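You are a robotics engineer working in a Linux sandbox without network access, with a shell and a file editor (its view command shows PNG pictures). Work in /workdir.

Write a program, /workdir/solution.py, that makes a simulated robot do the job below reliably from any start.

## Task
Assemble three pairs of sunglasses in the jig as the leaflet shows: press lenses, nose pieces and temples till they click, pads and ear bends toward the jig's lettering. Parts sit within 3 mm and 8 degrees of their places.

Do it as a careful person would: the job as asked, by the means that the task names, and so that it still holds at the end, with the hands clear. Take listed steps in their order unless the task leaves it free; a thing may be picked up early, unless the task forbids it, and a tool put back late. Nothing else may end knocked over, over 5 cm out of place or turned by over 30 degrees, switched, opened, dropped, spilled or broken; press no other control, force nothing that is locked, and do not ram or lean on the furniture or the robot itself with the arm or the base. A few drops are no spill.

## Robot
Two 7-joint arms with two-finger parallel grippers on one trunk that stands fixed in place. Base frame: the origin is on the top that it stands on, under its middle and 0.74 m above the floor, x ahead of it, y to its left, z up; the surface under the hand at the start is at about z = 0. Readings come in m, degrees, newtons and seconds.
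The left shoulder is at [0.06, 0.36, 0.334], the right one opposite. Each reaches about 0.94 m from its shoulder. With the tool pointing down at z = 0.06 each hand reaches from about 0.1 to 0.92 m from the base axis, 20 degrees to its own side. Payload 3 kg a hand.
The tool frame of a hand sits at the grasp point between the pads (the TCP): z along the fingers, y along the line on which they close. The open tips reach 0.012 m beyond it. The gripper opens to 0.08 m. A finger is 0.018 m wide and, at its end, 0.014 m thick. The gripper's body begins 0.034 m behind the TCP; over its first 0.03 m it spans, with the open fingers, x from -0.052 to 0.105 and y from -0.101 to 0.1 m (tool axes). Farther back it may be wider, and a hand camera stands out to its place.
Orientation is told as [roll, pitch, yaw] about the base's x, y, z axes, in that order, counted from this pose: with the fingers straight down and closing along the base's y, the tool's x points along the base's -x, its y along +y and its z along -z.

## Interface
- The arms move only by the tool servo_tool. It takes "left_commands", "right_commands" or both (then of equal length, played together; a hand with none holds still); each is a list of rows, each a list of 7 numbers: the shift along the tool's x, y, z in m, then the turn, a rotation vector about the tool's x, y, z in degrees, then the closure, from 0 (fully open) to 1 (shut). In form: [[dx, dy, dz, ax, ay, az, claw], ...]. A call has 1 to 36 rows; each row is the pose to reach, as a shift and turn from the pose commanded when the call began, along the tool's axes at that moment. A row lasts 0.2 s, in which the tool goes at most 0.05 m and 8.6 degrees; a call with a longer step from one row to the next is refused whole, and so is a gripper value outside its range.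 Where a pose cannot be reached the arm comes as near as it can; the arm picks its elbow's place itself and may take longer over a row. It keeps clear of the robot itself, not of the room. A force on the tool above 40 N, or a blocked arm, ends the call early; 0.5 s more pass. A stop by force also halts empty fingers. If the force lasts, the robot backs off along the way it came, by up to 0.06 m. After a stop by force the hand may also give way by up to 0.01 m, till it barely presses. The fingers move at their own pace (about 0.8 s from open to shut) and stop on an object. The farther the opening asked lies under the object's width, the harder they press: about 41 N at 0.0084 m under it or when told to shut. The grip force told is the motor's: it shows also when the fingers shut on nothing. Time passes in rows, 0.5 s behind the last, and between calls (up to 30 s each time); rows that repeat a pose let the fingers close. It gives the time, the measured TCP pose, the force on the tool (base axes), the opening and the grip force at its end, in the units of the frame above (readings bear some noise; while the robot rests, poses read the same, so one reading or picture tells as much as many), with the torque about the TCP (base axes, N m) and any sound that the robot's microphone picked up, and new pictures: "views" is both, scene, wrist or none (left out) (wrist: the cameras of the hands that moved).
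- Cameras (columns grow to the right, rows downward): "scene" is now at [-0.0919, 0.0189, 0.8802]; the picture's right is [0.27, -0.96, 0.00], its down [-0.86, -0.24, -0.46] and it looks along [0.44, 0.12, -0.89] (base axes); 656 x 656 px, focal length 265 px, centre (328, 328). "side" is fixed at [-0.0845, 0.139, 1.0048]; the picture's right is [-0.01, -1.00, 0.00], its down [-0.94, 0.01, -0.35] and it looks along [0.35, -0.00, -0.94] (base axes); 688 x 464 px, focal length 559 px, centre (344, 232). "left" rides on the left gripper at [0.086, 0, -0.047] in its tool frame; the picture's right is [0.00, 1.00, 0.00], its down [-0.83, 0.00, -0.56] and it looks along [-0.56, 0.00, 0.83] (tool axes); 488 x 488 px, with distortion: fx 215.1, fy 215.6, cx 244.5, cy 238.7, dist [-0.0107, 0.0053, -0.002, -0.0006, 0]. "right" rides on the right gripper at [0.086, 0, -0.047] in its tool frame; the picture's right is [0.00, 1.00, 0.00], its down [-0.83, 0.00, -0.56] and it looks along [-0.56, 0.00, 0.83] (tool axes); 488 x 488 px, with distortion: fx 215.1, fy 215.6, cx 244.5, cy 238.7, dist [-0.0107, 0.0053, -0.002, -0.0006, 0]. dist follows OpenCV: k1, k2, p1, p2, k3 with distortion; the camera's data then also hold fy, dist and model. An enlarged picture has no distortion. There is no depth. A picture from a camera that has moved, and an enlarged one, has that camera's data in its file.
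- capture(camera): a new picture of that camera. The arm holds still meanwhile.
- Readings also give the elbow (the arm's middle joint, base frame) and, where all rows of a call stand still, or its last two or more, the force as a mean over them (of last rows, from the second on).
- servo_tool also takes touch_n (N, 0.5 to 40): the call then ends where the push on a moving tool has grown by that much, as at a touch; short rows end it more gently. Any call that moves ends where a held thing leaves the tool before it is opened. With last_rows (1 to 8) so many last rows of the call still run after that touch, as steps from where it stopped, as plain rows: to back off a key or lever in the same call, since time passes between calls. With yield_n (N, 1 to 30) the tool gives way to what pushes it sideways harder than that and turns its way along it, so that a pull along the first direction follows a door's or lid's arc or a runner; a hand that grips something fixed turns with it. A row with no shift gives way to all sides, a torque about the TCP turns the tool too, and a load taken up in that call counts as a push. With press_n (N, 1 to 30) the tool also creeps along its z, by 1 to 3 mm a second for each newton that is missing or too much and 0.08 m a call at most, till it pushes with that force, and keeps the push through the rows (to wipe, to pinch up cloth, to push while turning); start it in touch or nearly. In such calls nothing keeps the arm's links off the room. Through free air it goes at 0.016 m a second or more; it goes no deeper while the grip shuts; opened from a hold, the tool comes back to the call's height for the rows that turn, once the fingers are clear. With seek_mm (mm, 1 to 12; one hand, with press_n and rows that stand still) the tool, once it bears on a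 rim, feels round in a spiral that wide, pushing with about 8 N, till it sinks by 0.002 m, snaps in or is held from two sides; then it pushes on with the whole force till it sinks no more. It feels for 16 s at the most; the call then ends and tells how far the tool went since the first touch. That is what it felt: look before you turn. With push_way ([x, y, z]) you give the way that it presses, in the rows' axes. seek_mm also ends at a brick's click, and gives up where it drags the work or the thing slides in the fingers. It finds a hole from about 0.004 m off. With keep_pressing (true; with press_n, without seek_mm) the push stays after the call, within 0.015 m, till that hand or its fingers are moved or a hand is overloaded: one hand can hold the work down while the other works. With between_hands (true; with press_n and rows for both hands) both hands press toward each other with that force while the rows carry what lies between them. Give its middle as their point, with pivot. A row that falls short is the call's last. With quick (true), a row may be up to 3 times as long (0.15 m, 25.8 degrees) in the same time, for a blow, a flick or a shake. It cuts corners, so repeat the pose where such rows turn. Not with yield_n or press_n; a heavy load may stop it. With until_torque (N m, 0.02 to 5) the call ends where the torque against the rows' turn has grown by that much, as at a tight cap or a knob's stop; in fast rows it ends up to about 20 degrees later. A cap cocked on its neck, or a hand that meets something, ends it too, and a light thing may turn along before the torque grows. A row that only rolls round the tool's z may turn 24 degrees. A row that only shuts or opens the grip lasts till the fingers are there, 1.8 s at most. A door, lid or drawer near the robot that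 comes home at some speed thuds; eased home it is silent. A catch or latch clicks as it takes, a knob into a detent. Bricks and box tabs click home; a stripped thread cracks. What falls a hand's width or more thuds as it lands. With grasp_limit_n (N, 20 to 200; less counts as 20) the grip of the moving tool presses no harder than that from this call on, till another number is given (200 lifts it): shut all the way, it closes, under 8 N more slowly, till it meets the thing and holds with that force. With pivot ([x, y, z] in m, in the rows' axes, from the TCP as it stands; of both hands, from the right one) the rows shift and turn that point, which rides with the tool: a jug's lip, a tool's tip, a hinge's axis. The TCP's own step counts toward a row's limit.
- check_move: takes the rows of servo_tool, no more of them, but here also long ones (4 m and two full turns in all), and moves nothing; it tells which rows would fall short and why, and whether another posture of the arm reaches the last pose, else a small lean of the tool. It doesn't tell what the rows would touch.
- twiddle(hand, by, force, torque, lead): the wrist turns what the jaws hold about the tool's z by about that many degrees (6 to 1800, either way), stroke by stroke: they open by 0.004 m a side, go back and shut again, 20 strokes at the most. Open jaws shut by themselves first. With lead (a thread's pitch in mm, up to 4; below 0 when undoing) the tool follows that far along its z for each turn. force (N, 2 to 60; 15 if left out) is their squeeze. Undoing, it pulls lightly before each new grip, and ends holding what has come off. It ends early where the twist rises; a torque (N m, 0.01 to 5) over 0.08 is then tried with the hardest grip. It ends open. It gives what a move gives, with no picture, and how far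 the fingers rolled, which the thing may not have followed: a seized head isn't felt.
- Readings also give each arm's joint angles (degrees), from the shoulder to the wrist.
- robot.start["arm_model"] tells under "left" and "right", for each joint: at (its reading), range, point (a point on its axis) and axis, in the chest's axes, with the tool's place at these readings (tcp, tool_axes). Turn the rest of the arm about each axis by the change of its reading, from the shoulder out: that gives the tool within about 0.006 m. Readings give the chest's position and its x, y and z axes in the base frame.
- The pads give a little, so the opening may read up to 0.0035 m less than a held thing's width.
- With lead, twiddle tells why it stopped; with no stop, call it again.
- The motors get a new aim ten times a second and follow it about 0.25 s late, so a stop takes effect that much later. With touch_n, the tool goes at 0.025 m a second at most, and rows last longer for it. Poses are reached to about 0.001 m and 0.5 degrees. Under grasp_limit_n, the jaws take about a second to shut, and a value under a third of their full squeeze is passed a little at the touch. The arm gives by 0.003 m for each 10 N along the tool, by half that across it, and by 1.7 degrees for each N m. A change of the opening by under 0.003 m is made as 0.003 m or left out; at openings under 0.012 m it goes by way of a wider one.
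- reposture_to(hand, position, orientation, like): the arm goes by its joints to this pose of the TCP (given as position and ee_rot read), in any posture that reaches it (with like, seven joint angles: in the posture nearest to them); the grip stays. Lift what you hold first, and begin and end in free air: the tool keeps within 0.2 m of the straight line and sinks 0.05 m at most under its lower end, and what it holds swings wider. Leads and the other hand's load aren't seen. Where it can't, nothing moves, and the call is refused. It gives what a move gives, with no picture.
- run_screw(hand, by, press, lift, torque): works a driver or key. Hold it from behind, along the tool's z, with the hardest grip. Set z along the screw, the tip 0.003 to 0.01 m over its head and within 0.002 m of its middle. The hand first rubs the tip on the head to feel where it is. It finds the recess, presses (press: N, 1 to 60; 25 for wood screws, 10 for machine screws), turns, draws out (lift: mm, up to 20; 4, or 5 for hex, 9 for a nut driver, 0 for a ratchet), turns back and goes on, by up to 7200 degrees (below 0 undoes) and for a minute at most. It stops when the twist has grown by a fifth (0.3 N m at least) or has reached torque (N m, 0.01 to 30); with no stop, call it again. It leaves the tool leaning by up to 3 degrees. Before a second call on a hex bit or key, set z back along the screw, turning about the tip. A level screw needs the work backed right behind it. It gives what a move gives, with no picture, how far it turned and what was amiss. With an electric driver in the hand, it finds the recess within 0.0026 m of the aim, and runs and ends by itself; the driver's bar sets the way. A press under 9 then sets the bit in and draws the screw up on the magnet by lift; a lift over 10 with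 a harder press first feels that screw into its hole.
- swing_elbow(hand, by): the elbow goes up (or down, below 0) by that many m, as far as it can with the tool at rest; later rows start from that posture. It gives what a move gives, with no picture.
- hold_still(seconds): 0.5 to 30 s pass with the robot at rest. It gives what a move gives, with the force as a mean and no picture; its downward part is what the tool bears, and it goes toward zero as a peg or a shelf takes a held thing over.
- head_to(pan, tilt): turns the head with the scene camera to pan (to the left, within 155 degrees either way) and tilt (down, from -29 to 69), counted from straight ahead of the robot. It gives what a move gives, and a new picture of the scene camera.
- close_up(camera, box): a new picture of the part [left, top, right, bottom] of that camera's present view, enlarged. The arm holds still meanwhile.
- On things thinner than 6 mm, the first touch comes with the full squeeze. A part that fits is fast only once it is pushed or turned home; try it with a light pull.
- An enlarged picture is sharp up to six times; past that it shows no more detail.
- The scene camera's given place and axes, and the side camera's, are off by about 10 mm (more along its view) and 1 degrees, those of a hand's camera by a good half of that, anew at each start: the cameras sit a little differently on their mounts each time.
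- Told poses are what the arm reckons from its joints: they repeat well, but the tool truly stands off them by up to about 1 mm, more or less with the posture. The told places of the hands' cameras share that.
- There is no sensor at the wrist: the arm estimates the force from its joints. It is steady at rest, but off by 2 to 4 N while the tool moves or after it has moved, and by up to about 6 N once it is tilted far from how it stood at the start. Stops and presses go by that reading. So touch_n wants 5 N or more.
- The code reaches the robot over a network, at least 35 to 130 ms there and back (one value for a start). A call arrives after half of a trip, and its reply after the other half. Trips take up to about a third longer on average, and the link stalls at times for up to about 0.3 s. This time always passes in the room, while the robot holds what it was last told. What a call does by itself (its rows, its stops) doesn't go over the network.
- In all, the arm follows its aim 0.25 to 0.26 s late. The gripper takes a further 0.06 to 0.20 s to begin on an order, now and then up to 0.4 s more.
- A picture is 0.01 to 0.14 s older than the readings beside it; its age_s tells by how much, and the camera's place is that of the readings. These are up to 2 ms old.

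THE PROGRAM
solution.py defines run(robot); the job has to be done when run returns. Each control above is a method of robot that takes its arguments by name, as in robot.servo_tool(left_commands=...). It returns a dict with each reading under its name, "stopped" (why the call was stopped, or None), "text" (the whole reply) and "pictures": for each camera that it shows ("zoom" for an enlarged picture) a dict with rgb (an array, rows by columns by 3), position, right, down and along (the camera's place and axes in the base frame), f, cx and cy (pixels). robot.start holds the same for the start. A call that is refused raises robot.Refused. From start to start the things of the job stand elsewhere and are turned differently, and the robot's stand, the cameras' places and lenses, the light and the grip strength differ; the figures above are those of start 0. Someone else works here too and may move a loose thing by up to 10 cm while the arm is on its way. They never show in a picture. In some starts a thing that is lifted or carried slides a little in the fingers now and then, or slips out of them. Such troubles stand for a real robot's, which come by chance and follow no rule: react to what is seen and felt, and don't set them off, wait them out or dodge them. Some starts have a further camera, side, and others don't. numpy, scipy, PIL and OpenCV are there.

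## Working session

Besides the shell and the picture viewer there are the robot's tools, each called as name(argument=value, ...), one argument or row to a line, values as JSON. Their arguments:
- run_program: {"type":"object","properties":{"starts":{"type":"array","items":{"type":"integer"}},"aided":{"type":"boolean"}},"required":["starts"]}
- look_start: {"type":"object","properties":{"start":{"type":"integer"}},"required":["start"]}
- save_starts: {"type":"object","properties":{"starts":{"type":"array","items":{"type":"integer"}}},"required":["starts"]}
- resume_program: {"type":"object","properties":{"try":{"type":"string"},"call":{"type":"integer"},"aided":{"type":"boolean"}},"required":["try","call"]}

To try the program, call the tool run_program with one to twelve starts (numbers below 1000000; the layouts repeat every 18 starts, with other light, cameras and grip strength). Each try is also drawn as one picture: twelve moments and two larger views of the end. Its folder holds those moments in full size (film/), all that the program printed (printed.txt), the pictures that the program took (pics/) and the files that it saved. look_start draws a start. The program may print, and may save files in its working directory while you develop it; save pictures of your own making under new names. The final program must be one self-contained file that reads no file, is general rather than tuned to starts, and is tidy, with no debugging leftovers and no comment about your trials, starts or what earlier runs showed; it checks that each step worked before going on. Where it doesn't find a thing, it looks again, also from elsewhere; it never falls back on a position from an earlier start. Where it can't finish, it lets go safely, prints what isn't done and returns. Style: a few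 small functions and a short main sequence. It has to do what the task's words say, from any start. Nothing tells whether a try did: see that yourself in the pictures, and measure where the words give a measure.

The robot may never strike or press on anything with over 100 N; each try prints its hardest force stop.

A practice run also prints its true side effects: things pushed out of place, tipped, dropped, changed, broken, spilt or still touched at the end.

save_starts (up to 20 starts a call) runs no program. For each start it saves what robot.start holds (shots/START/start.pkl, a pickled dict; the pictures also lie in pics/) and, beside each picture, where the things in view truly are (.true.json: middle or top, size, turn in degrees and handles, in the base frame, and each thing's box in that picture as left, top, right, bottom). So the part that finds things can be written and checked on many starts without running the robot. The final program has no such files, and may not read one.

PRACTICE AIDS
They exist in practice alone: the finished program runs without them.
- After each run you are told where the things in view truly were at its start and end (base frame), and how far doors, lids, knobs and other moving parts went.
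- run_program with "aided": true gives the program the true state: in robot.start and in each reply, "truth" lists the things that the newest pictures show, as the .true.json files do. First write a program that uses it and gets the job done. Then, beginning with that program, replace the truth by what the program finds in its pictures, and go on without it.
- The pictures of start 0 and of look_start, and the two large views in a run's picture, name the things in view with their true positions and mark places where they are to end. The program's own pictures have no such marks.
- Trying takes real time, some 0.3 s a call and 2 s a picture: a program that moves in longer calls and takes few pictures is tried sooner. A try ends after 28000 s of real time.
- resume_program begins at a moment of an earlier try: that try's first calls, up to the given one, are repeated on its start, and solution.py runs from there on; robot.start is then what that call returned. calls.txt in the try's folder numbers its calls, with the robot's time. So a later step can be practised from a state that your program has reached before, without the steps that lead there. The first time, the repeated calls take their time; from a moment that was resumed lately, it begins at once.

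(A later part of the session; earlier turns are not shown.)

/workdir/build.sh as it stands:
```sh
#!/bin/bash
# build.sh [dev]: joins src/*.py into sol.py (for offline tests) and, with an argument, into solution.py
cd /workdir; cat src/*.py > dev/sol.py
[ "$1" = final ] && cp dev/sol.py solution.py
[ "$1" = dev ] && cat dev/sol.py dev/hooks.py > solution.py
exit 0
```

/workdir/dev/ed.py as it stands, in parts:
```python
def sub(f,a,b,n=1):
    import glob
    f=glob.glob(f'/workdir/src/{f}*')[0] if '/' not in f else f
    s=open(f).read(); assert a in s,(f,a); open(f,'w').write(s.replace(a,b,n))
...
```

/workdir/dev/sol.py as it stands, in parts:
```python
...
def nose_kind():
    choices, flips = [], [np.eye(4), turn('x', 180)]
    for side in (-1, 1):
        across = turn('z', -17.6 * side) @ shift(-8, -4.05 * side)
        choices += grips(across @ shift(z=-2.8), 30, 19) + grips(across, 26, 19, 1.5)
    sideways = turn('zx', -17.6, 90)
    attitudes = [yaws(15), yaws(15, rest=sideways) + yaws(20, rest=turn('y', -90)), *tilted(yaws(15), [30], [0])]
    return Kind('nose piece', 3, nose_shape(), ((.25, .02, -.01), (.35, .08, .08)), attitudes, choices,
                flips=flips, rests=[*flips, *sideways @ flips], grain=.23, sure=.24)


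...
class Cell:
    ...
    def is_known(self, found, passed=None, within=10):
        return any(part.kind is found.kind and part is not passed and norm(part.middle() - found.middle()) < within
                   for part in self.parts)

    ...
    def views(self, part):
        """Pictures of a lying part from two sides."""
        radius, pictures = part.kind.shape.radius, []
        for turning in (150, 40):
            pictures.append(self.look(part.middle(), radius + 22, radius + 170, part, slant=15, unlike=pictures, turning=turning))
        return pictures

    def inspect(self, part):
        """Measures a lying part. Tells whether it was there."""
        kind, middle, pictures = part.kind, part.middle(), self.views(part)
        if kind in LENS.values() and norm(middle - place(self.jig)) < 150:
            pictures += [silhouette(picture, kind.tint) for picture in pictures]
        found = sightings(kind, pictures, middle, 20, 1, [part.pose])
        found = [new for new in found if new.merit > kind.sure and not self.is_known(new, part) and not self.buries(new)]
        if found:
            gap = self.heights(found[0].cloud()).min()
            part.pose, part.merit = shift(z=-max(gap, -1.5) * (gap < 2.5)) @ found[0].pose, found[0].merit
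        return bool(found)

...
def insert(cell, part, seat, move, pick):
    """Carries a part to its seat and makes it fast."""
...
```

```bash
cd /workdir && cat dev/ed.py && cat dev/hooks.py && cat dev/ev.sh
```

```text
def sub(f,a,b,n=1):
    import glob
    f=glob.glob(f'/workdir/src/{f}*')[0] if '/' not in f else f
    s=open(f).read(); assert a in s,(f,a); open(f,'w').write(s.replace(a,b,n))
def between(f,a,b,new):
    import glob
    f=glob.glob(f'/workdir/src/{f}*')[0] if '/' not in f else f
    s=open(f).read(); i=s.index(a); j=s.index(b,i+1) if b else len(s); open(f,'w').write(s[:i]+new+s[j:])


# ================================================================ DEV HOOKS
import os, pickle, time, traceback, sys
np.set_printoptions(suppress=True, linewidth=200, precision=1)
_G = dict(n=0, t=0, pic=0, truth=None, quiet=0, cell=None)
def say(*a):
    with open('log.txt', 'a') as f: f.write('%4d %5.0f %4.0f ' % (_G['n'], _G['t'], time.process_time()) + ' '.join(str(x) for x in a) + '\n')
def _show(T): return '%s%s' % (place(T).round(1), Rotation.from_matrix(T[:3, :3]).as_euler('xyz', degrees=True).round(1))
def _rel(T):
    c = _G['cell']; return _show(T if c is None or c.jig is None else inv(c.jig) @ T)
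class _Proxy:
    def __init__(s, r): s.r, s.start, s.Refused = r, r.start, r.Refused
    def __getattr__(s, name):
        def call(**kw):
            try: r = getattr(s.r, name)(**kw)
            except s.r.Refused as e:
                _G['n'] += 1; say('   REFUSED', name, str(e)[:200], {k: np.round(v, 3) for k, v in kw.items() if k in ('position', 'like')}); raise
            _G['n'] += 1; _G['t'] = r.get('t', _G['t'])
            if _G['t'] > 5200: raise RuntimeError('dev time cap')
            if r.get('truth') is not None: _G['truth'] = r['truth']
            if name != 'close_up':
                h = kw.get('hand') or ('left' if 'left_commands' in kw else 'right')
                extra = [l for l in r['text'].split('\n') if l and not l.startswith(('left_', 'right_', 't:', 'chest', 'head', 'truth', 'left joints', 'right joints', 'stopped in', 'stops so'))]
                say('   .', name[:5], h[0], {k: v for k, v in kw.items() if k.endswith('_n') or k.endswith('_mm')} or '', np.array(r[h + '_position']) * 1e3, np.array(r[h + '_ee_rot']).round().astype(int),
                    'F', np.array(r[h + '_contact_force']).round().astype(int), 'w%.1f' % (r[h + '_gripper_width'] * 1e3), 'q%s' % np.array(r[h + '_joint angles']).round().astype(int) if name[0] == 'r' else '',
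                    ' | '.join(extra)[:200], ('STOP ' + r['stopped'][-110:]) if r['stopped'] else '')
            return r
        return call
def _wrap(owner, name, after=None, before=None):
    f = getattr(owner, name) if owner else globals()[name]
    def g(*a, **k):
        if before: before(*a, **k)
        r = f(*a, **k)
        try: after and after(r, *a, **k)
        except Exception as e: say('HOOK ERROR', name, repr(e))
        return r
    setattr(owner, name, g) if owner else globals().__setitem__(name, g)
def _snapped(P, arm, *a, **k):
    _G['pic'] += 1; P.id = _G['pic']; os.makedirs('p', exist_ok=True)
    pickle.dump(dict(png=cv2.imencode('.jpg', P.image[:, :, ::-1], [1, 96])[1], camera=P.camera, focal=P.focal, centre=P.centre, grey=P.grey, tool=arm.pose, hand=arm.name,
                     blockers=[(s.triangles, T) for s, T in P.blockers], truth=_G['truth']), open('p/%d.pkl' % P.id, 'wb'))
    say('   pic', P.id, arm.name[0])
def _name(shape):
    return next((k.name for k in KINDS if k.shape is shape), 'JIG' if shape is JIG else 'STATION' if shape is STATION else 'SHEET' if shape is SHEET else 'fingers')
def _fitted(T, shape, guess, pictures, *a, **k):
    with open('fits.pkl', 'ab') as f: pickle.dump((_name(shape), [p.id for p in pictures], guess, T, a), f)
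    if not _G['quiet']: say('  fit', _name(shape), [p.id for p in pictures], _rel(T), 'd', twist(inv(guess) @ T), 'sup %.2f' % support(shape, T, pictures[0], .45))
def _true(part):
    key = part.kind.name.replace(' front', ' sunglass').replace(' temple', ' click')
    T = [t for t in _G['truth'] or [] if key in t['name']]
    if not T: return ''
    t = min(T, key=lambda t: norm(np.array(t['centre']) * 1e3 - part.middle()))
    return 'TRUE d%s tilt %s' % (part.middle() - np.array(t['centre']) * 1e3, t['tilt'])
def _hush(*a, **k): _G['quiet'] += 1
def _sighted(found, kind, pictures, *a, **k):
    _G['quiet'] -= 1
    with open('sight.pkl', 'ab') as f: pickle.dump((kind.name, [p.id for p in pictures], [(p.merit, p.pose) for p in found]), f)
    if found and (found[0].merit > .1 or len(pictures) > 1):
        say('  sight', kind.name, [p.id for p in pictures], ' '.join('%.2f' % p.merit for p in found), _rel(found[0].pose), _true(found[0]))
def _planned(k, move):
    say(' plan', move.kind.name, k and '%s cost %.1f open %d%s pick %s' % (k.stop.arm.name, k.grip.cost, k.grip.opening, ' rough' * k.grip.rough, _rel(k.stop.pose @ DOWN)))
def _state(cell, seat):
    say('WORK', seat.kind.name, seat.colour, seat.place)
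    os.makedirs('s', exist_ok=True)
    pickle.dump(dict(jig=cell.jig, leaflet=cell.leaflet, arm=cell.arm and cell.arm.name, arms=[(a.mount, a.grey, a.claw, a.aim, a.joints) for a in cell.arms], pic=_G['pic'], n=_G['n'],
                     parts=[(p.kind.name, p.pose, p.merit, p.seat and (p.seat.colour, p.seat.place), p.tries) for p in cell.parts], tumbled=[p.may_have_tumbled for p in cell.parts]), open('s/%d.pkl' % _G['n'], 'wb'))
_wrap(None, 'silhouette', lambda r, p, *a: setattr(r, 'id', p.id)); _wrap(Arm, 'snap', _snapped); _wrap(None, 'fit', _fitted); _wrap(None, 'sightings', _sighted, _hush); _wrap(Move, 'pick', _planned); _wrap(None, 'work_on', None, _state)
_wrap(Cell, '__init__', lambda r, c, *a: _G.update(cell=c))
_wrap(Cell, 'calibrate', lambda r, c, arm: say('CALIB', arm.name, twist(arm.mount).round(2).tolist(), _show(c.jig), arm.grey))
_wrap(Cell, 'read_rack', lambda r, c: say('RACK', [(p.kind.name[:3], round(float(p.merit), 2)) for p in c.parts]))
_wrap(Cell, 'search', lambda r, c, *a, **k: say('SEARCHED missing', [k.name for k in c.missing()]))
_wrap(None, 'measure_hold', lambda r, arm, *a: say(' HOLD', arm.held.kind.name, twist(inv(_G['g0']) @ arm.grip.pose)), lambda arm, *a: _G.update(g0=arm.grip.pose))
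_wrap(Arm, 'lower', lambda r, arm, goal: arm.held and say(' GAP', arm.held.kind.name, '%.1f' % (r - 2)))
_wrap(None, 'press_home', lambda r, c, part, *a: say(' PRESSED', part.kind.name, r))
_wrap(None, 'insert', lambda r, c, part, *a: say('DONE', part.kind.name, _rel(part.pose)))
_wrap(None, 'lies_at', lambda r, p, goal: misfit(p, goal) < 10 and say(' YAW', p.kind.name, r, twist(inv(goal) @ p.pose), '%.1f' % misfit(p, goal), [t['yaw'] for t in _G['truth'] or [] if norm(np.array(t['centre']) * 1e3 - p.middle()) < 8]))
_wrap(None, 'check_fronts', lambda r, c: say(' ASIDE', 'FRONTS', len(c.seated_fronts())))
_wrap(None, 'nudge', None, lambda c, part: say(' ASIDE', 'NUDGE'))
_wrap(None, 'set_aside', None, lambda c, part: say(' ASIDE', part.kind.name))
_wrap(None, 'hand_over', lambda r, c, g: say(' PASSED', twist(inv(g.pose) @ c.arm.grip.pose), 'w', c.arm.width), lambda c, g: say(' ASIDE', 'RELAY'))
_wrap(None, 'bow', lambda r, *a: say('  bow', np.round(r, 2).tolist()))
_wrap(None, 'check_side', lambda r, c: say(' ASIDE', 'side %s' % ('flipped' if (inv(_G['g1']) @ c.arm.grip.pose)[2, 2] < 0 else 'same')), lambda c: _G.update(g1=c.arm.grip.pose))
_wrap(None, 'set_on', None, lambda c, way, gap: say('  put', _rel(way.stop.pose @ DOWN), 'goal', _rel(way.goal)))
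def print(*a): say('PRINT', *a); a[0].startswith('Trying') or sys.stdout.write(' '.join(map(str, a))[:90] + '\n')
def _modes(mode):
    """practice faults: flip = lenses put upside down, dropX = parts let fall while carried, tossX = the same from a steeply leaning hand"""
    R = np.random.default_rng(_G['start']); all_steps = list(STEPS); dropped = Counter()
    if mode == 'flip':
        STEPS[:] = all_steps[:2]
        def spoil(cell, seats):
            for kind in LENS.values() if seats is all_steps[1] else []:
                try:
                    part = max(loose(cell, kind), key=lambda p: p.pose[2, 2]); say('WORK spoil', kind.name)
                    measure(cell, part); m = move_aside(cell, part); down = m.goals[:, 2, 2] < 0
                    m = Move(cell, part, m.goals[down][:12], turns('y', [0]), m.costs[:1, down][:, :12]); m.may_pass = lambda: True
                    m.second_grips = None; gs = [g._replace(pose=kind.flips[1] @ g.pose) for g in kind.grips if g.cost < 1.2]
                    m.seconds = cache(lambda arm: sorted([(6 + c + w.grip.cost, w) for c, w in filter(None, [m.way(arm, g, arm.parked) for g in gs])], key=first))
                    if not (k := m.pick()): continue
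                    take(cell, part, k); stop = deliver(m, 8); let_go(cell.arm, stop)
                    part.pose = shift(z=1) @ part.pose @ kind.flips[1]; part.may_have_tumbled = True; part.tries = -2
                except Mishap as e: say('PRINT spoil', e); recover(cell, e)
        _wrap(None, 'work_on', None, lambda cell, seat: seat.kind in LENS.values() and not _G.get('spoilt') and (_G.update(spoilt=1), spoil(cell, all_steps[1])))
    if mode == 'nose': STEPS[:] = [all_steps[0], all_steps[2]]
    if mode[:4] in ('drop', 'toss'):
        k = 'FLNT'.index(mode[4]); STEPS[:] = [all_steps[i] for i in sorted({0, k})]
        def drop(cell, way, gap):
            arm = cell.arm; part = arm.held; stop = way.stop
            if gap < 8 and part.kind in [s.kind for s in all_steps[k]] and dropped[part.kind] < (3 if k == 2 else 1) and sum(dropped.values()) < 3:
                dropped[part.kind] += 1; blend = R.uniform(0, 1)
                joints = arm.joints + blend * (stop.joints - arm.joints); pose = arm.chain.forward(joints[None])[0][0]
                pose = shift(z=25) @ pose @ turn('y', R.uniform(-25, 25)); joints = arm.chain.solve(pose, joints[None])[0][0]
                if mode[:4] == 'toss':
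                    tries = [frame(place(cell.jig) + (R.uniform(-190, -150), R.uniform(-80, 80), 95)) @ yaw @ turn('y', -80) @ DOWN for yaw in yaws(20)]
                    room = cell.room(arm); tries = [t for t in tries if room.around_hand(t[None])[0] > 10]
                    offer = cheapest([(0, (t, t, arm.joints)) for t in tries], room.posture)
                    if offer: pose, joints = offer[1].pose, offer[1].joints
                cell.go(Stop(arm, pose, pose, joints)); say('PRINT DROP', part.kind.name)
                arm.robot.servo_tool(**{arm.name + '_commands': [[0] * 6 + [max(0, 1 - (arm.width + 25) / 80)]] * 3}); arm.play([arm.aim] * 6)
        _wrap(None, 'set_on', None, drop)
def _which(robot):
    """the start's number, by its saved first picture"""
    best = (9, 0)
    for n in dict(l.split() for l in open('/workdir/tmp/modes.txt')):
        S = pickle.load(open(f'/workdir/shots/{n}/start.pkl', 'rb'))
        best = min(best, (sum(np.abs(np.subtract(S['pictures'][c]['position'], robot.start['pictures'][c]['position'])).sum() for c in ('left', 'right', 'scene')), int(n)))
    return best[1] if best[0] < .001 else 0
_run = run
def run(robot):
    proxy = _Proxy(robot); _G['start'] = _which(robot)
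    _modes(dict(l.split() for l in open('/workdir/tmp/modes.txt')).get(str(_G['start']), ''))
    if os.path.exists('/workdir/tmp/resume.txt'):
        folder, n = open('/workdir/tmp/resume.txt').read().split()
        S = pickle.load(open(f'/workdir/runs/{folder}/s/{n}.pkl', 'rb')); first = pickle.load(open(f'/workdir/runs/{folder}/start.pkl', 'rb'))
        _G.update(n=S['n'], pic=S['pic']); proxy.start = first
        def prepare(c):
            c.leaflet = S['leaflet']; c.set_jig(S['jig']); c.arm = next((a for a in c.arms if a.name == S['arm']), None)
            for a, (a.mount, a.grey, a.claw, a.aim, _) in zip(c.arms, S['arms']): a.read(robot.start)
            for name, pose, m, seat, tries in S['parts']:
                p = Part(next(k for k in KINDS if k.name == name), pose, m); p.tries = tries; p.may_have_tumbled = S.get('tumbled', [0] * 99)[len(c.parts)]; c.parts.append(p)
                p.seat = seat and next(s for step in STEPS for s in step if s.kind is p.kind and (s.colour, s.place[1]) == (seat[0], seat[1][1]))
        Cell.prepare = prepare
    else:
        pickle.dump(dict(robot.start), open('start.pkl', 'wb'))
    try: _run(proxy)
    except Exception:
        say(traceback.format_exc()); sys.stdout.write(traceback.format_exc()[-200:])
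    say('END')
#!/bin/bash
# ev.sh RUN FROM TO: two-view sightings, plans and events, short
awk -v a=$2 -v b=$3 '$1+0>=a && $1+0<=b' /workdir/runs/$1/log.txt | grep -E "sight [a-z ]*\[[0-9]+,|plan|put|PRINT|GAP|NUDGE|RELAY|PRESSED|SEARCHED|side " | grep -v "plan .* None" | cut -c1-5,16- | sed 's/\( 0\.[0-9][0-9]\)\( 0\.[0-9][0-9]\)*/\1/; s/\.[0-9]\([] ]\)/\1/g; s/\.\([] ]\)/\1/g; s/  */ /g; s/\[ /[/g; s/nose piece/N/; s/TRUE d\[[^]]*\]//; s/PRINT Trying again: //; s/put .* goal/ goal/' | cut -c1-120
```

```bash
cd /workdir && cat tmp/t17.py; df -h /workdir | tail -1; du -sh runs
```

```text
import sys; sys.path.insert(0,'/workdir/tmp')
from why import *
S=[s for s in pickle.load(open('tmp/S2.pkl','rb')) if s['name']=='nose piece' and not s['buried']]
def mer(s,tint): return np.sqrt(np.prod([u*(np.exp(-(((t-tint[0])/tint[1])**2).sum(-1)/2).sum()/max(len(t),10))**.5 for u,t in zip(s['sup'],s['tr'])]))
def fixture(s):
    x,y,z=place(s['rel']); return (abs(x)<110 and 50<abs(y)<90) or x>150 and abs(y)>190 and abs(y)<240 or z<0 
pos=[s for s in S if s['d']<7]; rest=[s for s in S if s['d']>=7]
print(len(pos),len(rest))
for tint in [NOSE.tint,((.15,.03,-.02),(.45,.08,.08)),((.1,.03,-.02),(.5,.06,.06)),((.1,.03,-.02),(.5,.045,.045)),((.1,.03,-.02),(.7,.045,.045))]:
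    print(tint); print('  pos',np.sort([mer(s,tint) for s in pos])[:22].round(2))
    print('  fix',np.sort([mer(s,tint) for s in rest if fixture(s)])[::-1][:22].round(2))
for s in sorted(rest,key=lambda s:-s['m']):
    if .15<s['m']<.3: print(s['r'][:11],s['ids'],'%.2f'%s['m'],place(s['rel']).round(),'gap %.0f'%s['gap'],np.round(s['sup'],2),np.median(np.vstack(s['tr']),0).round(2))
/dev/vda        252G   12G   70G  15% /
9.1G	runs
```

```bash
cd /workdir && cp -r src tmp/src_037b && python - <<'E'
import sys; sys.path.insert(0,'dev')
from ed import *
sub('40',"((.25, .02, -.01), (.35, .08, .08))","((.1, .03, -.02), (.5, .06, .06))")
sub('70','''        """Measures a lying part. Tells whether it was there."""
        kind, middle, pictures = part.kind, part.middle(), self.views(part)
''','''        """Measures a lying part. Tells whether it was there. One that is known already need not show as well."""
        kind, middle, pictures = part.kind, part.middle(), self.views(part)
        needed = kind.sure * (.7 if part in self.parts else 1)
''')
sub('70',"new.merit > kind.sure and not self.is_known(new, part)","new.merit > needed and not self.is_known(new, part)")
E
./build.sh dev; bash dev/ev.sh 037_start39 0 99999 | head -150
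```

```text
 79 sight N [24, 25] 0.46 [-58 -363 4][0 0 129]  tilt 0
 103 sight N [33, 34] 0.32 [-197 -83 1][1 0 18]  tilt 0
 109 sight N [36, 37] 0.22 [11 -69 15][-87 1 0]  tilt 0
 113 sight N [38, 39] 0.06 [-112 -47 6][86 17 -91]  tilt 0
 119 sight N [41, 42] 0.43 [130 -110 3][-0 0 139]  tilt 0
 129 sight black front [45, 46] 0.37 [-106 104 5][-0 -16 -89]  tilt 16
 133 SEARCHED missing []
 139 sight red front [49, 50] 0.43 [-86 16 13][-0 0 -74]  tilt 0
 139 plan red front left cost 0 open 52 pick [-86 16 26][-0 0 -74]
 148  goal [0 0 13][0 0 0]
 154 GAP red front -0.1
 162 sight red front [54, 55] 0.47 [-0 0 12][0 -0 0 ]  tilt 0
 171 sight cream front [56, 57] 0.34 [-189 284 0][0 -0 -164]  tilt 0
 171 plan cream front right cost 0 open 52 pick [-188 284 14][-0 10 15]
 186 the fingers missed a cream front.
 193 sight cream front [59, 60] 0.45 [-184 284 -0][-0 -0 -164]  tilt 0
 193 plan cream front right cost 0 open 52 pick [-183 284 12][-0 -0 -164]
 206 the fingers missed a cream front.
 212 sight cream front [62, 63] 0.38 [-183 284 -0][-0 -0 -164]  tilt 0
 212 plan cream front right cost 2 open 52 pick [-174 253 13][-0 0 -74]
 222  goal [-72 0 13][0 0 0]
 230 GAP cream front 4.7
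 236 GAP cream front 0.2
 244 sight cream front [69, 70] 0.54 [-71 -0 12][0 0 0 ]  tilt 0
 249 sight black front [71, 72] 0.40 [-104 103 6 ][-0 -16 -89]  tilt 16
 249 plan black front right cost 0 open 52 pick [-104 107 18][0 16 90]
 257  goal [72 0 13][0 0 0]
 264 GAP black front 3.5
 270 GAP black front 3.3
 276 GAP black front 4.7
 277 a black front does not go down.
 278  goal [-165 180 0][0 0 -0]
 284 GAP black front -0.5
 293 sight black front [82, 83] 0.42 [-164 179 -0 ][0 0 -1]  tilt 0
 293 plan black front right cost 0 open 52 pick [-163 179 13][0 0 -1]
 304 the fingers missed a black front.
 309 sight black front [85, 86] 0.43 [-164 179 -0][0 0 -1]  tilt 0
 309 plan black front right cost 2 open 56 pick [-164 146 13][0 -0 88]
 318  goal [72 0 13][0 0 0]
 324 GAP black front -0.3
 335 sight black front [90, 91] 0.37 [72 0 11][0 -1 0]  tilt 0
 340 sight N [92, 93] 0.48 [-59 -363 4][-0 -0 129]  tilt 0
 340 plan N right cost 0 open 30 pick [-52 -369 13][0 0 -68]
 371 PRINT DROP N
 373 a N slipped out of the fingers.
 383 sight N [96, 97] 0.26 [173 -202 5][78 12 -166]  tilt 0
 390 sight N [98, 99] 0.06 [175 -170 13][34 -43 -157]  tilt 0
 396 sight N [101, 102] 0.43 [129 -109 4][-0 0 140]  tilt 0
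 405 sight N [103, 104] 0.21 [129 -108 5 ][-0 -0 139]  tilt 0
 410 sight N [105, 106] 0.43 [130 -109 5 ][-0 1 140]  tilt 0
 419 sight N [109, 110] 0.14 [-77 -68 20][2 -28 -167]  tilt 0
 423 sight N [111, 112] 0.17 [-10 -59 15][103 10 93 ]  tilt 0
 439 sight N [118, 119] 0.07 [61 69 11][-0 0 171]  tilt 0
 449 sight N [122, 123] 0.12 [0 1 9][-4 -7 0]  tilt 0
 459 sight N [125, 126] 0.27 [-196 -83 3 ][-0 -0 17]  tilt 0
 530 SEARCHED missing ['N']
 538 sight N [147, 148] 0.26 [-196 -84 2][-1 -0 17]  tilt 0
 538 plan N left cost 0 open 30 pick [-203 -88 14][-1 18 -0]
 547 PRINT DROP N
 549 a N slipped out of the fingers.
 558 sight N [152, 153] 0.07 [-112 -19 9][70 -15 -84] 
 562 sight N [154, 155] 0.12 [-77 0 29][-113 -85 40] 
 566 sight N [156, 157] 0.10 [-82 0 12][5 -9 175] 
 572 sight N [159, 160] 0.51 [-154 -53 6 ][0 -0 -21] 
 609 sight N [173, 174] 0.09 [173 -205 17][87 -0 -179] 
 658 SEARCHED missing ['N']
 667 sight N [186, 187] 0.23 [129 -109 6][18 -4 139] 
 667 a N is no longer where it was.
 674 sight N [189, 190] 0.39 [130 -109 4][-0 -0 140] 
 678 sight N [191, 192] 0.15 [-10 -71 8][103 -14 -93] 
 683 sight N [193, 194] 0.46 [130 -109 4][-1 0 140] 
 688 sight N [195, 196] 0.13 [-10 -71 7][-88 16 -96] 
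 698 sight N [199, 200] 0.13 [172 -205 6][-91 38 179] 
 705 sight N [202, 203] 0.13 [0 0 9][80 -4 -4] 
 709 sight N [204, 205] 0.13 [-1 2 19][61 -64 29] 
 718 sight N [207, 208] 0.41 [-153 -53 3][0 0 -21] 
 722 sight N [209, 210] 0.18 [-11 -59 9][74 -14 94] 
 726 sight N [211, 212] 0.12 [-81 0 15][4 -21 173] 
 730 sight N [213, 214] 0.14 [-70 -67 34][-101 -88 -169] 
 745 sight N [219, 220] 0.10 [6 69 29][91 12 -0 ] 
 761 sight N [225, 226] 0.43 [-152 -53 5][0 0 -21] 
 765 sight N [227, 228] 0.46 [-152 -53 5][0 0 -21] 
 819 sight N [241, 242] 0.09 [-296 -361 -2][-15 15 -108] 
 847 sight N [249, 250] 0.09 [-301 345 17][-90 18 -8 ] 
 850 SEARCHED missing ['N']
 858 sight N [252, 253] 0.32 [-153 -52 3][2 3 -21 ] 
 858 plan N left cost 0 open 30 pick [-161 -49 14][3 2 -3]
 861 a N is no longer where it was.
 870 sight N [257, 258] 0.46 [-152 8 5][0 0 -67]  tilt 180
 878 sight N [261, 262] 0.15 [-66 -68 30][77 17 2]  tilt 180
 883 sight N [263, 264] 0.14 [61 -67 33][-155 -86 -15]  tilt 0
 887 sight N [265, 266] 0.11 [-12 -57 8][85 -13 90]  tilt 0
 899 sight N [270, 271] 0.05 [-7 68 16][0 -24 166]  tilt 180
 913 sight N [276, 277] 0.40 [130 -108 4][-0 -0 139]  tilt 0
 917 sight N [278, 279] 0.42 [130 -108 5 ][-0 -0 140]  tilt 0
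 938 sight N [285, 286] 0.13 [177 -205 10][87 2 -178]  tilt 0
 984 SEARCHED missing ['N']
 992 sight N [303, 304] 0.39 [130 -108 5][-0 0 141]  tilt 0
 992 plan N left cost 0 open 30 pick [136 -115 13][0 -1 -21]
1001 the fingers missed a N.
1006 sight N [306, 307] 0.43 [129 -109 3][-0 0 141]  tilt 0
1006 plan N right cost 0 open 30 pick [135 -116 13][0 -0 -21]
1022 PRINT DROP N
1024 a N slipped out of the fingers.
1036 sight N [310, 311] 0.21 [34 40 12][90 17 -101]  tilt 90
1040 sight N [312, 313] 0.15 [-65 -67 30][-89 16 0]  tilt 180
1046 sight N [315, 316] 0.32 [34 40 13][-89 20 -101]  tilt 90
1050 sight N [317, 318] 0.11 [-82 73 10][-13 -1 106]  tilt 180
1059 sight N [320, 321] 0.27 [136 -116 14][-151 -88 -115]  tilt 90
1059 SEARCHED missing []
1069 sight N [322, 323] 0.39 [-151 8 5][0 -0 -67]  tilt 180
1069 plan N right cost 0 open 30 pick [-153 17 13][-0 -0 -50]
1077  goal [80 0 23][0 0 -0]
1084 GAP N -0.4
1093 sight N [327, 328] 0.38 [79 -0 23][0 1 -0]  tilt 180
1108 PRESSED N False
1124 PRESSED N False
1124 a N did not click.
1129 sight N [329, 330] 0.48 [80 -0 23][-179 -0 -3]  tilt 180
1129 plan N right cost 4 open 31 rough pick [74 1 33][0 46 -110]
1140  goal [-160 100 6][110 16 5]
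1148 GAP N 4.3
1161 sight N [333, 334] 0.29 [34 40 12][-89 18 -102]  tilt 90
1161 ASIDE NUDGE
1172 sight N [335, 336] 0.31 [31 41 14 ][-89 19 -99]  tilt 90
1172 ASIDE NUDGE
1183 sight N [337, 338] 0.35 [144 -116 4][89 17 1]  tilt 90
1183 plan N left cost 3 open 18 rough pick [140 -116 14 ][-0 -0 -0]
1191  goal [-169 20 5][90 17 180 ]
1197 GAP N -0.3
1208 sight red front [341, 342] 0.35 [-0 0 13][0 0 -0]  tilt 0
1213 sight black front [343, 344] 0.42 [72 -0 12][0 -0 0]  tilt 0
1217 sight cream front [345, 346] 0.52 [-71 -0 13 ][0 -0 0 ]  tilt 0
1222 sight N [347, 348] 0.37 [-168 20 5][89 18 178]  tilt 90
1222 plan N right cost 4 open 31 rough pick [-163 21 13][0 24 90]
1230  goal [-201 182 7][38 11 3]
1238 GAP N 0.2
1251 sight N [351, 352] 0.31 [-161 100 3][91 18 -5]  tilt 90
1251 plan N left cost 4 open 31 rough pick [-167 100 13][0 -24 90]
1262  goal [-167 16 6][28 10 -135]
1270 GAP N 4.6
1279 sight red front [355, 356] 0.47 [-1 0 12][-0 -0 -0]  tilt 0
1285 sight black front [357, 358] 0.41 [71 -0 12 ][-0 0 0]  tilt 0
1292 sight cream front [359, 360] 0.43 [-72 0 14][0 -0 0]  tilt 0
1296 sight N [361, 362] 0.39 [-161 14 4][-0 1 -129]  tilt 0
1296 plan N right cost 0 open 30 pick [-156 22 13][0 -1 32]
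1304  goal [80 0 23][0 0 -0]
1312 GAP N 1.6
1323 sight N [366, 367] 0.38 [80 -0 23][1 -0 -0]  tilt 0
1334 PRESSED N True
```

```bash
cd /workdir && awk '$1+0>=171 && $1+0<=236' runs/037_start39/log.txt | cut -c1-200
```

```text
 171   364  136    pic 57 r
 171   364  139   sight cream front [56, 57] 0.34 0.33 0.33 0.33 0.33 0.32 0.31 0.27 0.26 0.25 [-189.   284.5    0.5][   0.7   -0.8 -164.6] TRUE d[-0.8  0.8  1.2] tilt 0
 171   364  140  plan cream front right cost 0.2 open 52 pick [-188.4  284.9   14.3][-0.7 10.8 15.2]
 172   370  140    . repos r  [168.3 167.1  96.9] [ 8 -1 53] F [-1  0 -1] w79.8 q[ 65  21  12 132   6  24  18]  
 173   370  140    REFUSED reposture_to it found no way there; nothing moved {'position': array([0.2, 0.2, 0.1]), 'like': array([ 60.6,  34.2,  16.1, 115.9,  -0.1,  37.1,  59.2])}
 174   375  140    . servo r  [172.4 193.   69.9] [ 4  7 30] F [0 0 1] w79.8  right hand out of reach, approached as far as the arm can: row 21 (row 21: the arm would meet the robot's body; short by 0
 175   376  140    . repos r  [243.9 -75.1 125.9] [ 0 16 45] F [ 0  1 -1] w79.8 q[ 53  -3   3 156   5  43   7]  
 176   376  140    REFUSED reposture_to it found no way there; nothing moved {'position': array([0.2, 0.2, 0.1]), 'like': array([ 60.6,  34.2,  16.1, 115.9,  -0.1,  37.1,  59.2])}
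 177   383  140    . servo r  [178.5 203.1  55.3] [-1 11 16] F [ 0  1 -2] w79.8   
 178   385  140    . servo r  [177.6 203.3  55.4] [-1 11 16] F [ 1  0 -1] w51.7   
 179   385  140    pic 58 r
 179   385  140   fit cream front [58] [-187.9  283.6    0. ][   0.3   -0.1 -165.1] d [-0.8  1.2 -0.2 -0.4  0.7 -0.5] sup 0.65
 180   386  140    . servo r  [177.6 203.3  55.3] [-1 11 15] F [ 1  0 -1] w51.7   
 181   389  140    . servo r {'touch_n': 8} [177.4 203.3  32.5] [-1 11 15] F [0 0 0] w51.7   
 182   393  140    . servo r {'touch_n': 6} [177.8 203.1  15.4] [-1 11 15] F [0 0 0] w51.7   
 183   396  140    . servo r {'grasp_limit_n': 22} [177.9 204.2  17.3] [-1 11 15] F [-1 -1  8] w17.7   
 184   398  140    . servo r  [178.  204.   17.6] [-1 11 15] F [0 0 1] w17.7   
 185   399  140    . servo r  [178.1 204.   17.6] [-1 11 15] F [0 0 0] w52.4   
 186   401  140    . servo r  [177.5 203.2  52. ] [-1 11 15] F [0 0 0] w52.4   
 186   401  140 PRINT Trying again: the fingers missed a cream front.
 187   403  140    . servo r  [177.3 203.1  72.2] [-1 11 15] F [1 0 0] w52.4   
 187   403  140 WORK cream front cream (-72, 0, 13)
 188   405  140    . repos r  [160.9 150.8  59.3] [-4 10 56] F [-1 -2 -1] w52.4 q[ 51  31  27 124 -21  42  37]  
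 189   407  140    . repos r  [171.  152.2 155.6] [ 0  0 90] F [ 0 -1 -2] w52.4 q[ 75  12   3 132  -1  36 -12]  
 190   407  140    pic 59 r
 191   409  140    . repos r  [199.8 177.6 156.4] [  0   0 135] F [-1 -1 -1] w52.4 q[ 70  16   5 126  -2  38 -58]  
 192   411  140    . repos r  [229.7 199.2 155.7] [  0   0 180] F [-1  0  1] w52.4 q[  70   20    3  120   -1   41 -106]  
 193   411  140    pic 60 r
 193   411  144   sight cream front [59, 60] 0.45 0.45 0.45 0.44 0.44 0.44 0.29 0.28 0.27 0.27 [-184.   284.8   -0.2][  -0.2   -0.2 -164.3] TRUE d[ 0.2 -0.   0.5] tilt 0
 193   411  144  plan cream front right cost 0.0 open 52 pick [-183.9  284.8   12.9][  -0.2   -0.2 -164.3]
 194   411  144    REFUSED reposture_to it found no way there; nothing moved {'position': array([0.2, 0.2, 0.1]), 'like': array([  66.7,   29. ,   10.7,  120.8,   -9.5,   31. , -111.5])}
 195   422  144    . servo r  [185.2 204.9  83.1] [   0    0 -166] F [ 0  0 -1] w52.4  right hand out of reach, approached as far as the arm can: row 29 (row 29: the arm would meet the robot's body; s
 196   424  144    . repos r  [179.9 180.6 121.9] [  0   0 142] F [0 0 1] w52.4 q[ 70  20   7 127  -4  34 -62]  
 197   426  144    . repos r  [171.6 152.4 156.6] [ 0  0 90] F [ 1  0 -2] w52.4 q[ 76  12   2 133   0  36 -12]  
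 198   428  144    . repos r  [178.5 180.1 118.1] [  0   1 143] F [ 0 -2  0] w52.4 q[ 68  20   9 127  -7  33 -60]  
 199   428  144    REFUSED reposture_to it found no way there; nothing moved {'position': array([0.2, 0.2, 0.1]), 'like': array([  66.7,   29. ,   10.7,  120.8,   -9.5,   31. , -111.5])}
 200   434  144    . servo r  [181.7 203.8  81.1] [   0    0 -168] F [-1  0  0] w52.4  right hand out of reach, approached as far as the arm can: row 30 (row 30: the arm would meet the robot's body; s
 201   434  145    pic 61 r
 201   434  145   fit cream front [61] [-183.5  285.1   -0.2][   0.    -0.3 -164.2] d [-0.5 -0.2  0.   0.2 -0.1  0. ] sup 0.64
 202   436  145    . servo r  [181.7 203.8  81.1] [   0    0 -168] F [-1  0  0] w52.4  right hand out of reach, approached as far as the arm can: row 2 (row 2: the arm would meet the robot's body; sho
 203   437  145    . servo r {'touch_n': 8} [181.7 203.8  79.8] [   0    0 -168] F [-1 -1  0] w52.4  right hand out of reach, approached as far as the arm can: row 2 (row 2: the arm would meet the rob
 204   438  145    . servo r {'touch_n': 6} [181.7 203.8  79.8] [   0    0 -168] F [-1 -1  0] w52.4  right hand out of reach, approached as far as the arm can: row 2 (row 2: the arm would meet the rob
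 205   439  145    . servo r  [181.7 203.8  79.8] [   0    0 -168] F [-1 -1  0] w52.4   
 206   440  145    . servo r  [181.7 203.8  79.8] [   0    0 -168] F [ 0 -1  0] w52.4   
 206   440  145 PRINT Trying again: the fingers missed a cream front.
 207   441  145    . servo r  [181.2 203.5  98.9] [   0    0 -168] F [-1  0  0] w52.4   
 207   441  145 WORK cream front cream (-72, 0, 13)
 208   442  145    . repos r  [234.2 199.9 155.6] [  0   0 180] F [ 0 -1  0] w52.4 q[  70   20    3  120   -2   40 -106]  
 209   442  145    pic 62 r
 210   444  145    . repos r  [204.  177.5 156.1] [  0   0 135] F [ 0 -1  0] w52.4 q[ 76  16  -1 126   0  38 -60]  
 211   446  145    . repos r  [176.2 151.4 155.7] [ 0  0 90] F [-1 -1 -1] w52.4 q[ 77  12   0 133   0  36 -12]  
 212   446  145    pic 63 r
 212   446  149   sight cream front [62, 63] 0.38 0.37 0.37 0.37 0.37 0.36 0.24 0.24 0.24 0.23 [-183.8  284.8   -0.5][  -0.2   -0.3 -164.2] TRUE d[ 0.4 -0.   0.2] tilt 0
 212   446  149  plan cream front right cost 2.5 open 52 pick [-174.8  253.    13.1][ -0.3   0.2 -74.2]
 213   453  150    . repos r  [183.6 157.5 135.1] [  0   1 155] F [ 0 -1 -2] w52.4 q[ 67  16  10 131  -6  34 -74]  
 214   456  150    . repos r  [188.3 164.7 116.4] [   1    0 -140] F [-1 -2 -1] w52.4 q[  62   20   14  129  -10   33 -137]  
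 215   458  150    . repos r  [191.  172.7 100.3] [  0   0 -74] F [ 0 -1  1] w52.4 q[  54   24   21  127  -16   32 -198]  
 216   459  150    . repos r  [190.6 173.   53.5] [  0   0 -74] F [ 1 -2  0] w52.4 q[  56   30   19  126  -20   27 -195]  
 217   459  150    pic 64 r
 217   459  150   fit cream front [64] [-184.5  284.7   -0.1][  -0.    -0.1 -164.2] d [ 0.7 -0.1  0.1  0.2  0.1  0.1] sup 0.70
 218   460  150    . servo r  [189.5 173.1  53.7] [  0   0 -74] F [ 1 -2  0] w52.4   
 219   462  150    . servo r {'touch_n': 8} [189.7 173.1  31.9] [  0   0 -74] F [1 1 0] w52.4   
 220   466  150    . servo r {'touch_n': 6} [189.7 173.4  14.2] [  0   0 -74] F [0 0 0] w52.4   
 221   468  150    . servo r {'grasp_limit_n': 22} [189.7 173.4  14.3] [  0   0 -74] F [0 0 0] w40.7   
 222   469  150    . servo r  [189.9 173.   53.6] [  0   0 -74] F [ 0  1 -2] w40.7   
 222   469  150   put [-72.   32.7  34. ][ 0. -0. 90.] goal [-72.   0.  13.][0. 0. 0.]
 223   472  150    . repos r  [235.8 102.9  57.2] [   1   -1 -138] F [-1 -1 -3] w40.7 q[  52   23   15  136  -16   23 -141]  
 224   474  150    . repos r  [272.3  30.   65.7] [  1   0 157] F [-2  1  0] w40.7 q[ 56  16   4 147  -6  18 -91]  
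 225   476  150    . repos r  [293.7 -47.   75.2] [ 0  0 90] F [-1 -1  0] w40.7 q[ 53   9   0 157   0  14 -37]  
 226   476  150    pic 65 r
 226   476  150   fit JIG [65] [ 0.5  2.4 -0.3][-0.1  0.2 -0.1] d [ 0.5  2.4 -0.3 -0.1  0.2 -0.1] sup 0.39
 227   476  150    pic 66 r
 227   476  150   fit cream front [66] [-70.5   0.1  60.4][ 0.2 -0.1  0.6] d [ 0.8  0.  -0.3  0.2  0.1  0.3] sup 0.58
 227   476  150   fit cream front [66] [-70.5   0.2  59.8][-1.6 -0.2  0.6] d [ 0.8  0.1 -1.  -1.6 -0.2  0.3] sup 0.51
 227   476  150  HOLD cream front [-0.   0.6 -0.2  0.1  0.2  0.3]
 228   477  150    . servo r  [293.6 -44.9  74.5] [ 0  0 90] F [-1  0  0] w40.7   
 229   480  150    . servo r {'touch_n': 8} [293.7 -44.5  44.2] [ 0  0 90] F [ 0 -1  0] w40.7   
 230   483  150    . servo r {'touch_n': 6} [293.2 -44.   32.2] [ 0  0 90] F [ 0  0 -1] w40.7   STOP l changed by as much as was asked; the commanded pose now lies on the row's line, as far along as t
 230   483  150  GAP cream front 4.7
 231   485  150    . servo r  [293.4 -44.6  74.4] [ 0  0 90] F [ 0  0 -2] w40.7   
 232   485  150    pic 67 r
 232   485  151   fit JIG [67] [ 0.6 -0.4 -0.2][ 0.1 -0.   0. ] d [ 0.6 -0.4 -0.2  0.1 -0.   0. ] sup 0.49
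 233   485  151    pic 68 r
 233   485  151   fit cream front [68] [-71.    2.6  58.6][3.1 0.3 0.1] d [ 0.2  0.1 -1.1  3.   0.   0. ] sup 0.58
 233   485  151   fit cream front [68] [-71.    2.6  58.6][3.1 0.3 0. ] d [ 0.2  0.1 -1.1  3.1  0.  -0. ] sup 0.58
 233   485  151  HOLD cream front [-0.6  0.2  0.6  0.1  3.   0. ]
 234   487  151    . servo r  [292.8 -47.   74.2] [ 0  3 90] F [ 0  0 -1] w40.7   
 235   489  151    . servo r {'touch_n': 8} [293.2 -47.4  43. ] [ 0  3 90] F [ 0 -1  0] w40.7   
 236   493  151    . servo r {'touch_n': 6} [293.  -47.4  27.1] [ 0  3 90] F [-2 -2  0] w40.7   STOP l changed by as much as was asked; the commanded pose now lies on the row's line, as far along as t
 236   493  151  GAP cream front 0.2
```

```bash
cd /workdir && grep -c "fingers missed" runs/03[4-7]_*/log.txt | grep -v ":0"; grep -h "fingers missed" runs/03[4-7]_*/log.txt | cut -c17- | sort | uniq -c
```

```text
runs/036_start39/log.txt:3
runs/036_start40/log.txt:2
runs/036_start42/log.txt:1
runs/036_start46/log.txt:3
runs/036_start50/log.txt:1
runs/036_start53/log.txt:5
runs/036_start54/log.txt:1
runs/037_start37/log.txt:2
runs/037_start38/log.txt:6
runs/037_start39/log.txt:4
runs/037_start40/log.txt:4
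runs/037_start42/log.txt:1
runs/037_start67/log.txt:1
runs/037_start70/log.txt:2
      6 PRINT Trying again: the fingers missed a black front.
      2 PRINT Trying again: the fingers missed a black temple.
      5 PRINT Trying again: the fingers missed a blue lens.
      8 PRINT Trying again: the fingers missed a cream front.
      1 PRINT Trying again: the fingers missed a cream temple.
      4 PRINT Trying again: the fingers missed a green lens.
      8 PRINT Trying again: the fingers missed a nose piece.
      2 PRINT Trying again: the fingers missed a red front.
```

```bash
cd /workdir && ls tmp/resume.txt 2>/dev/null; ./build.sh dev && timeout 550 python tmp/dry.py 3 2>&1 | tail -30
```

```text
3 030_start39 9s 
```

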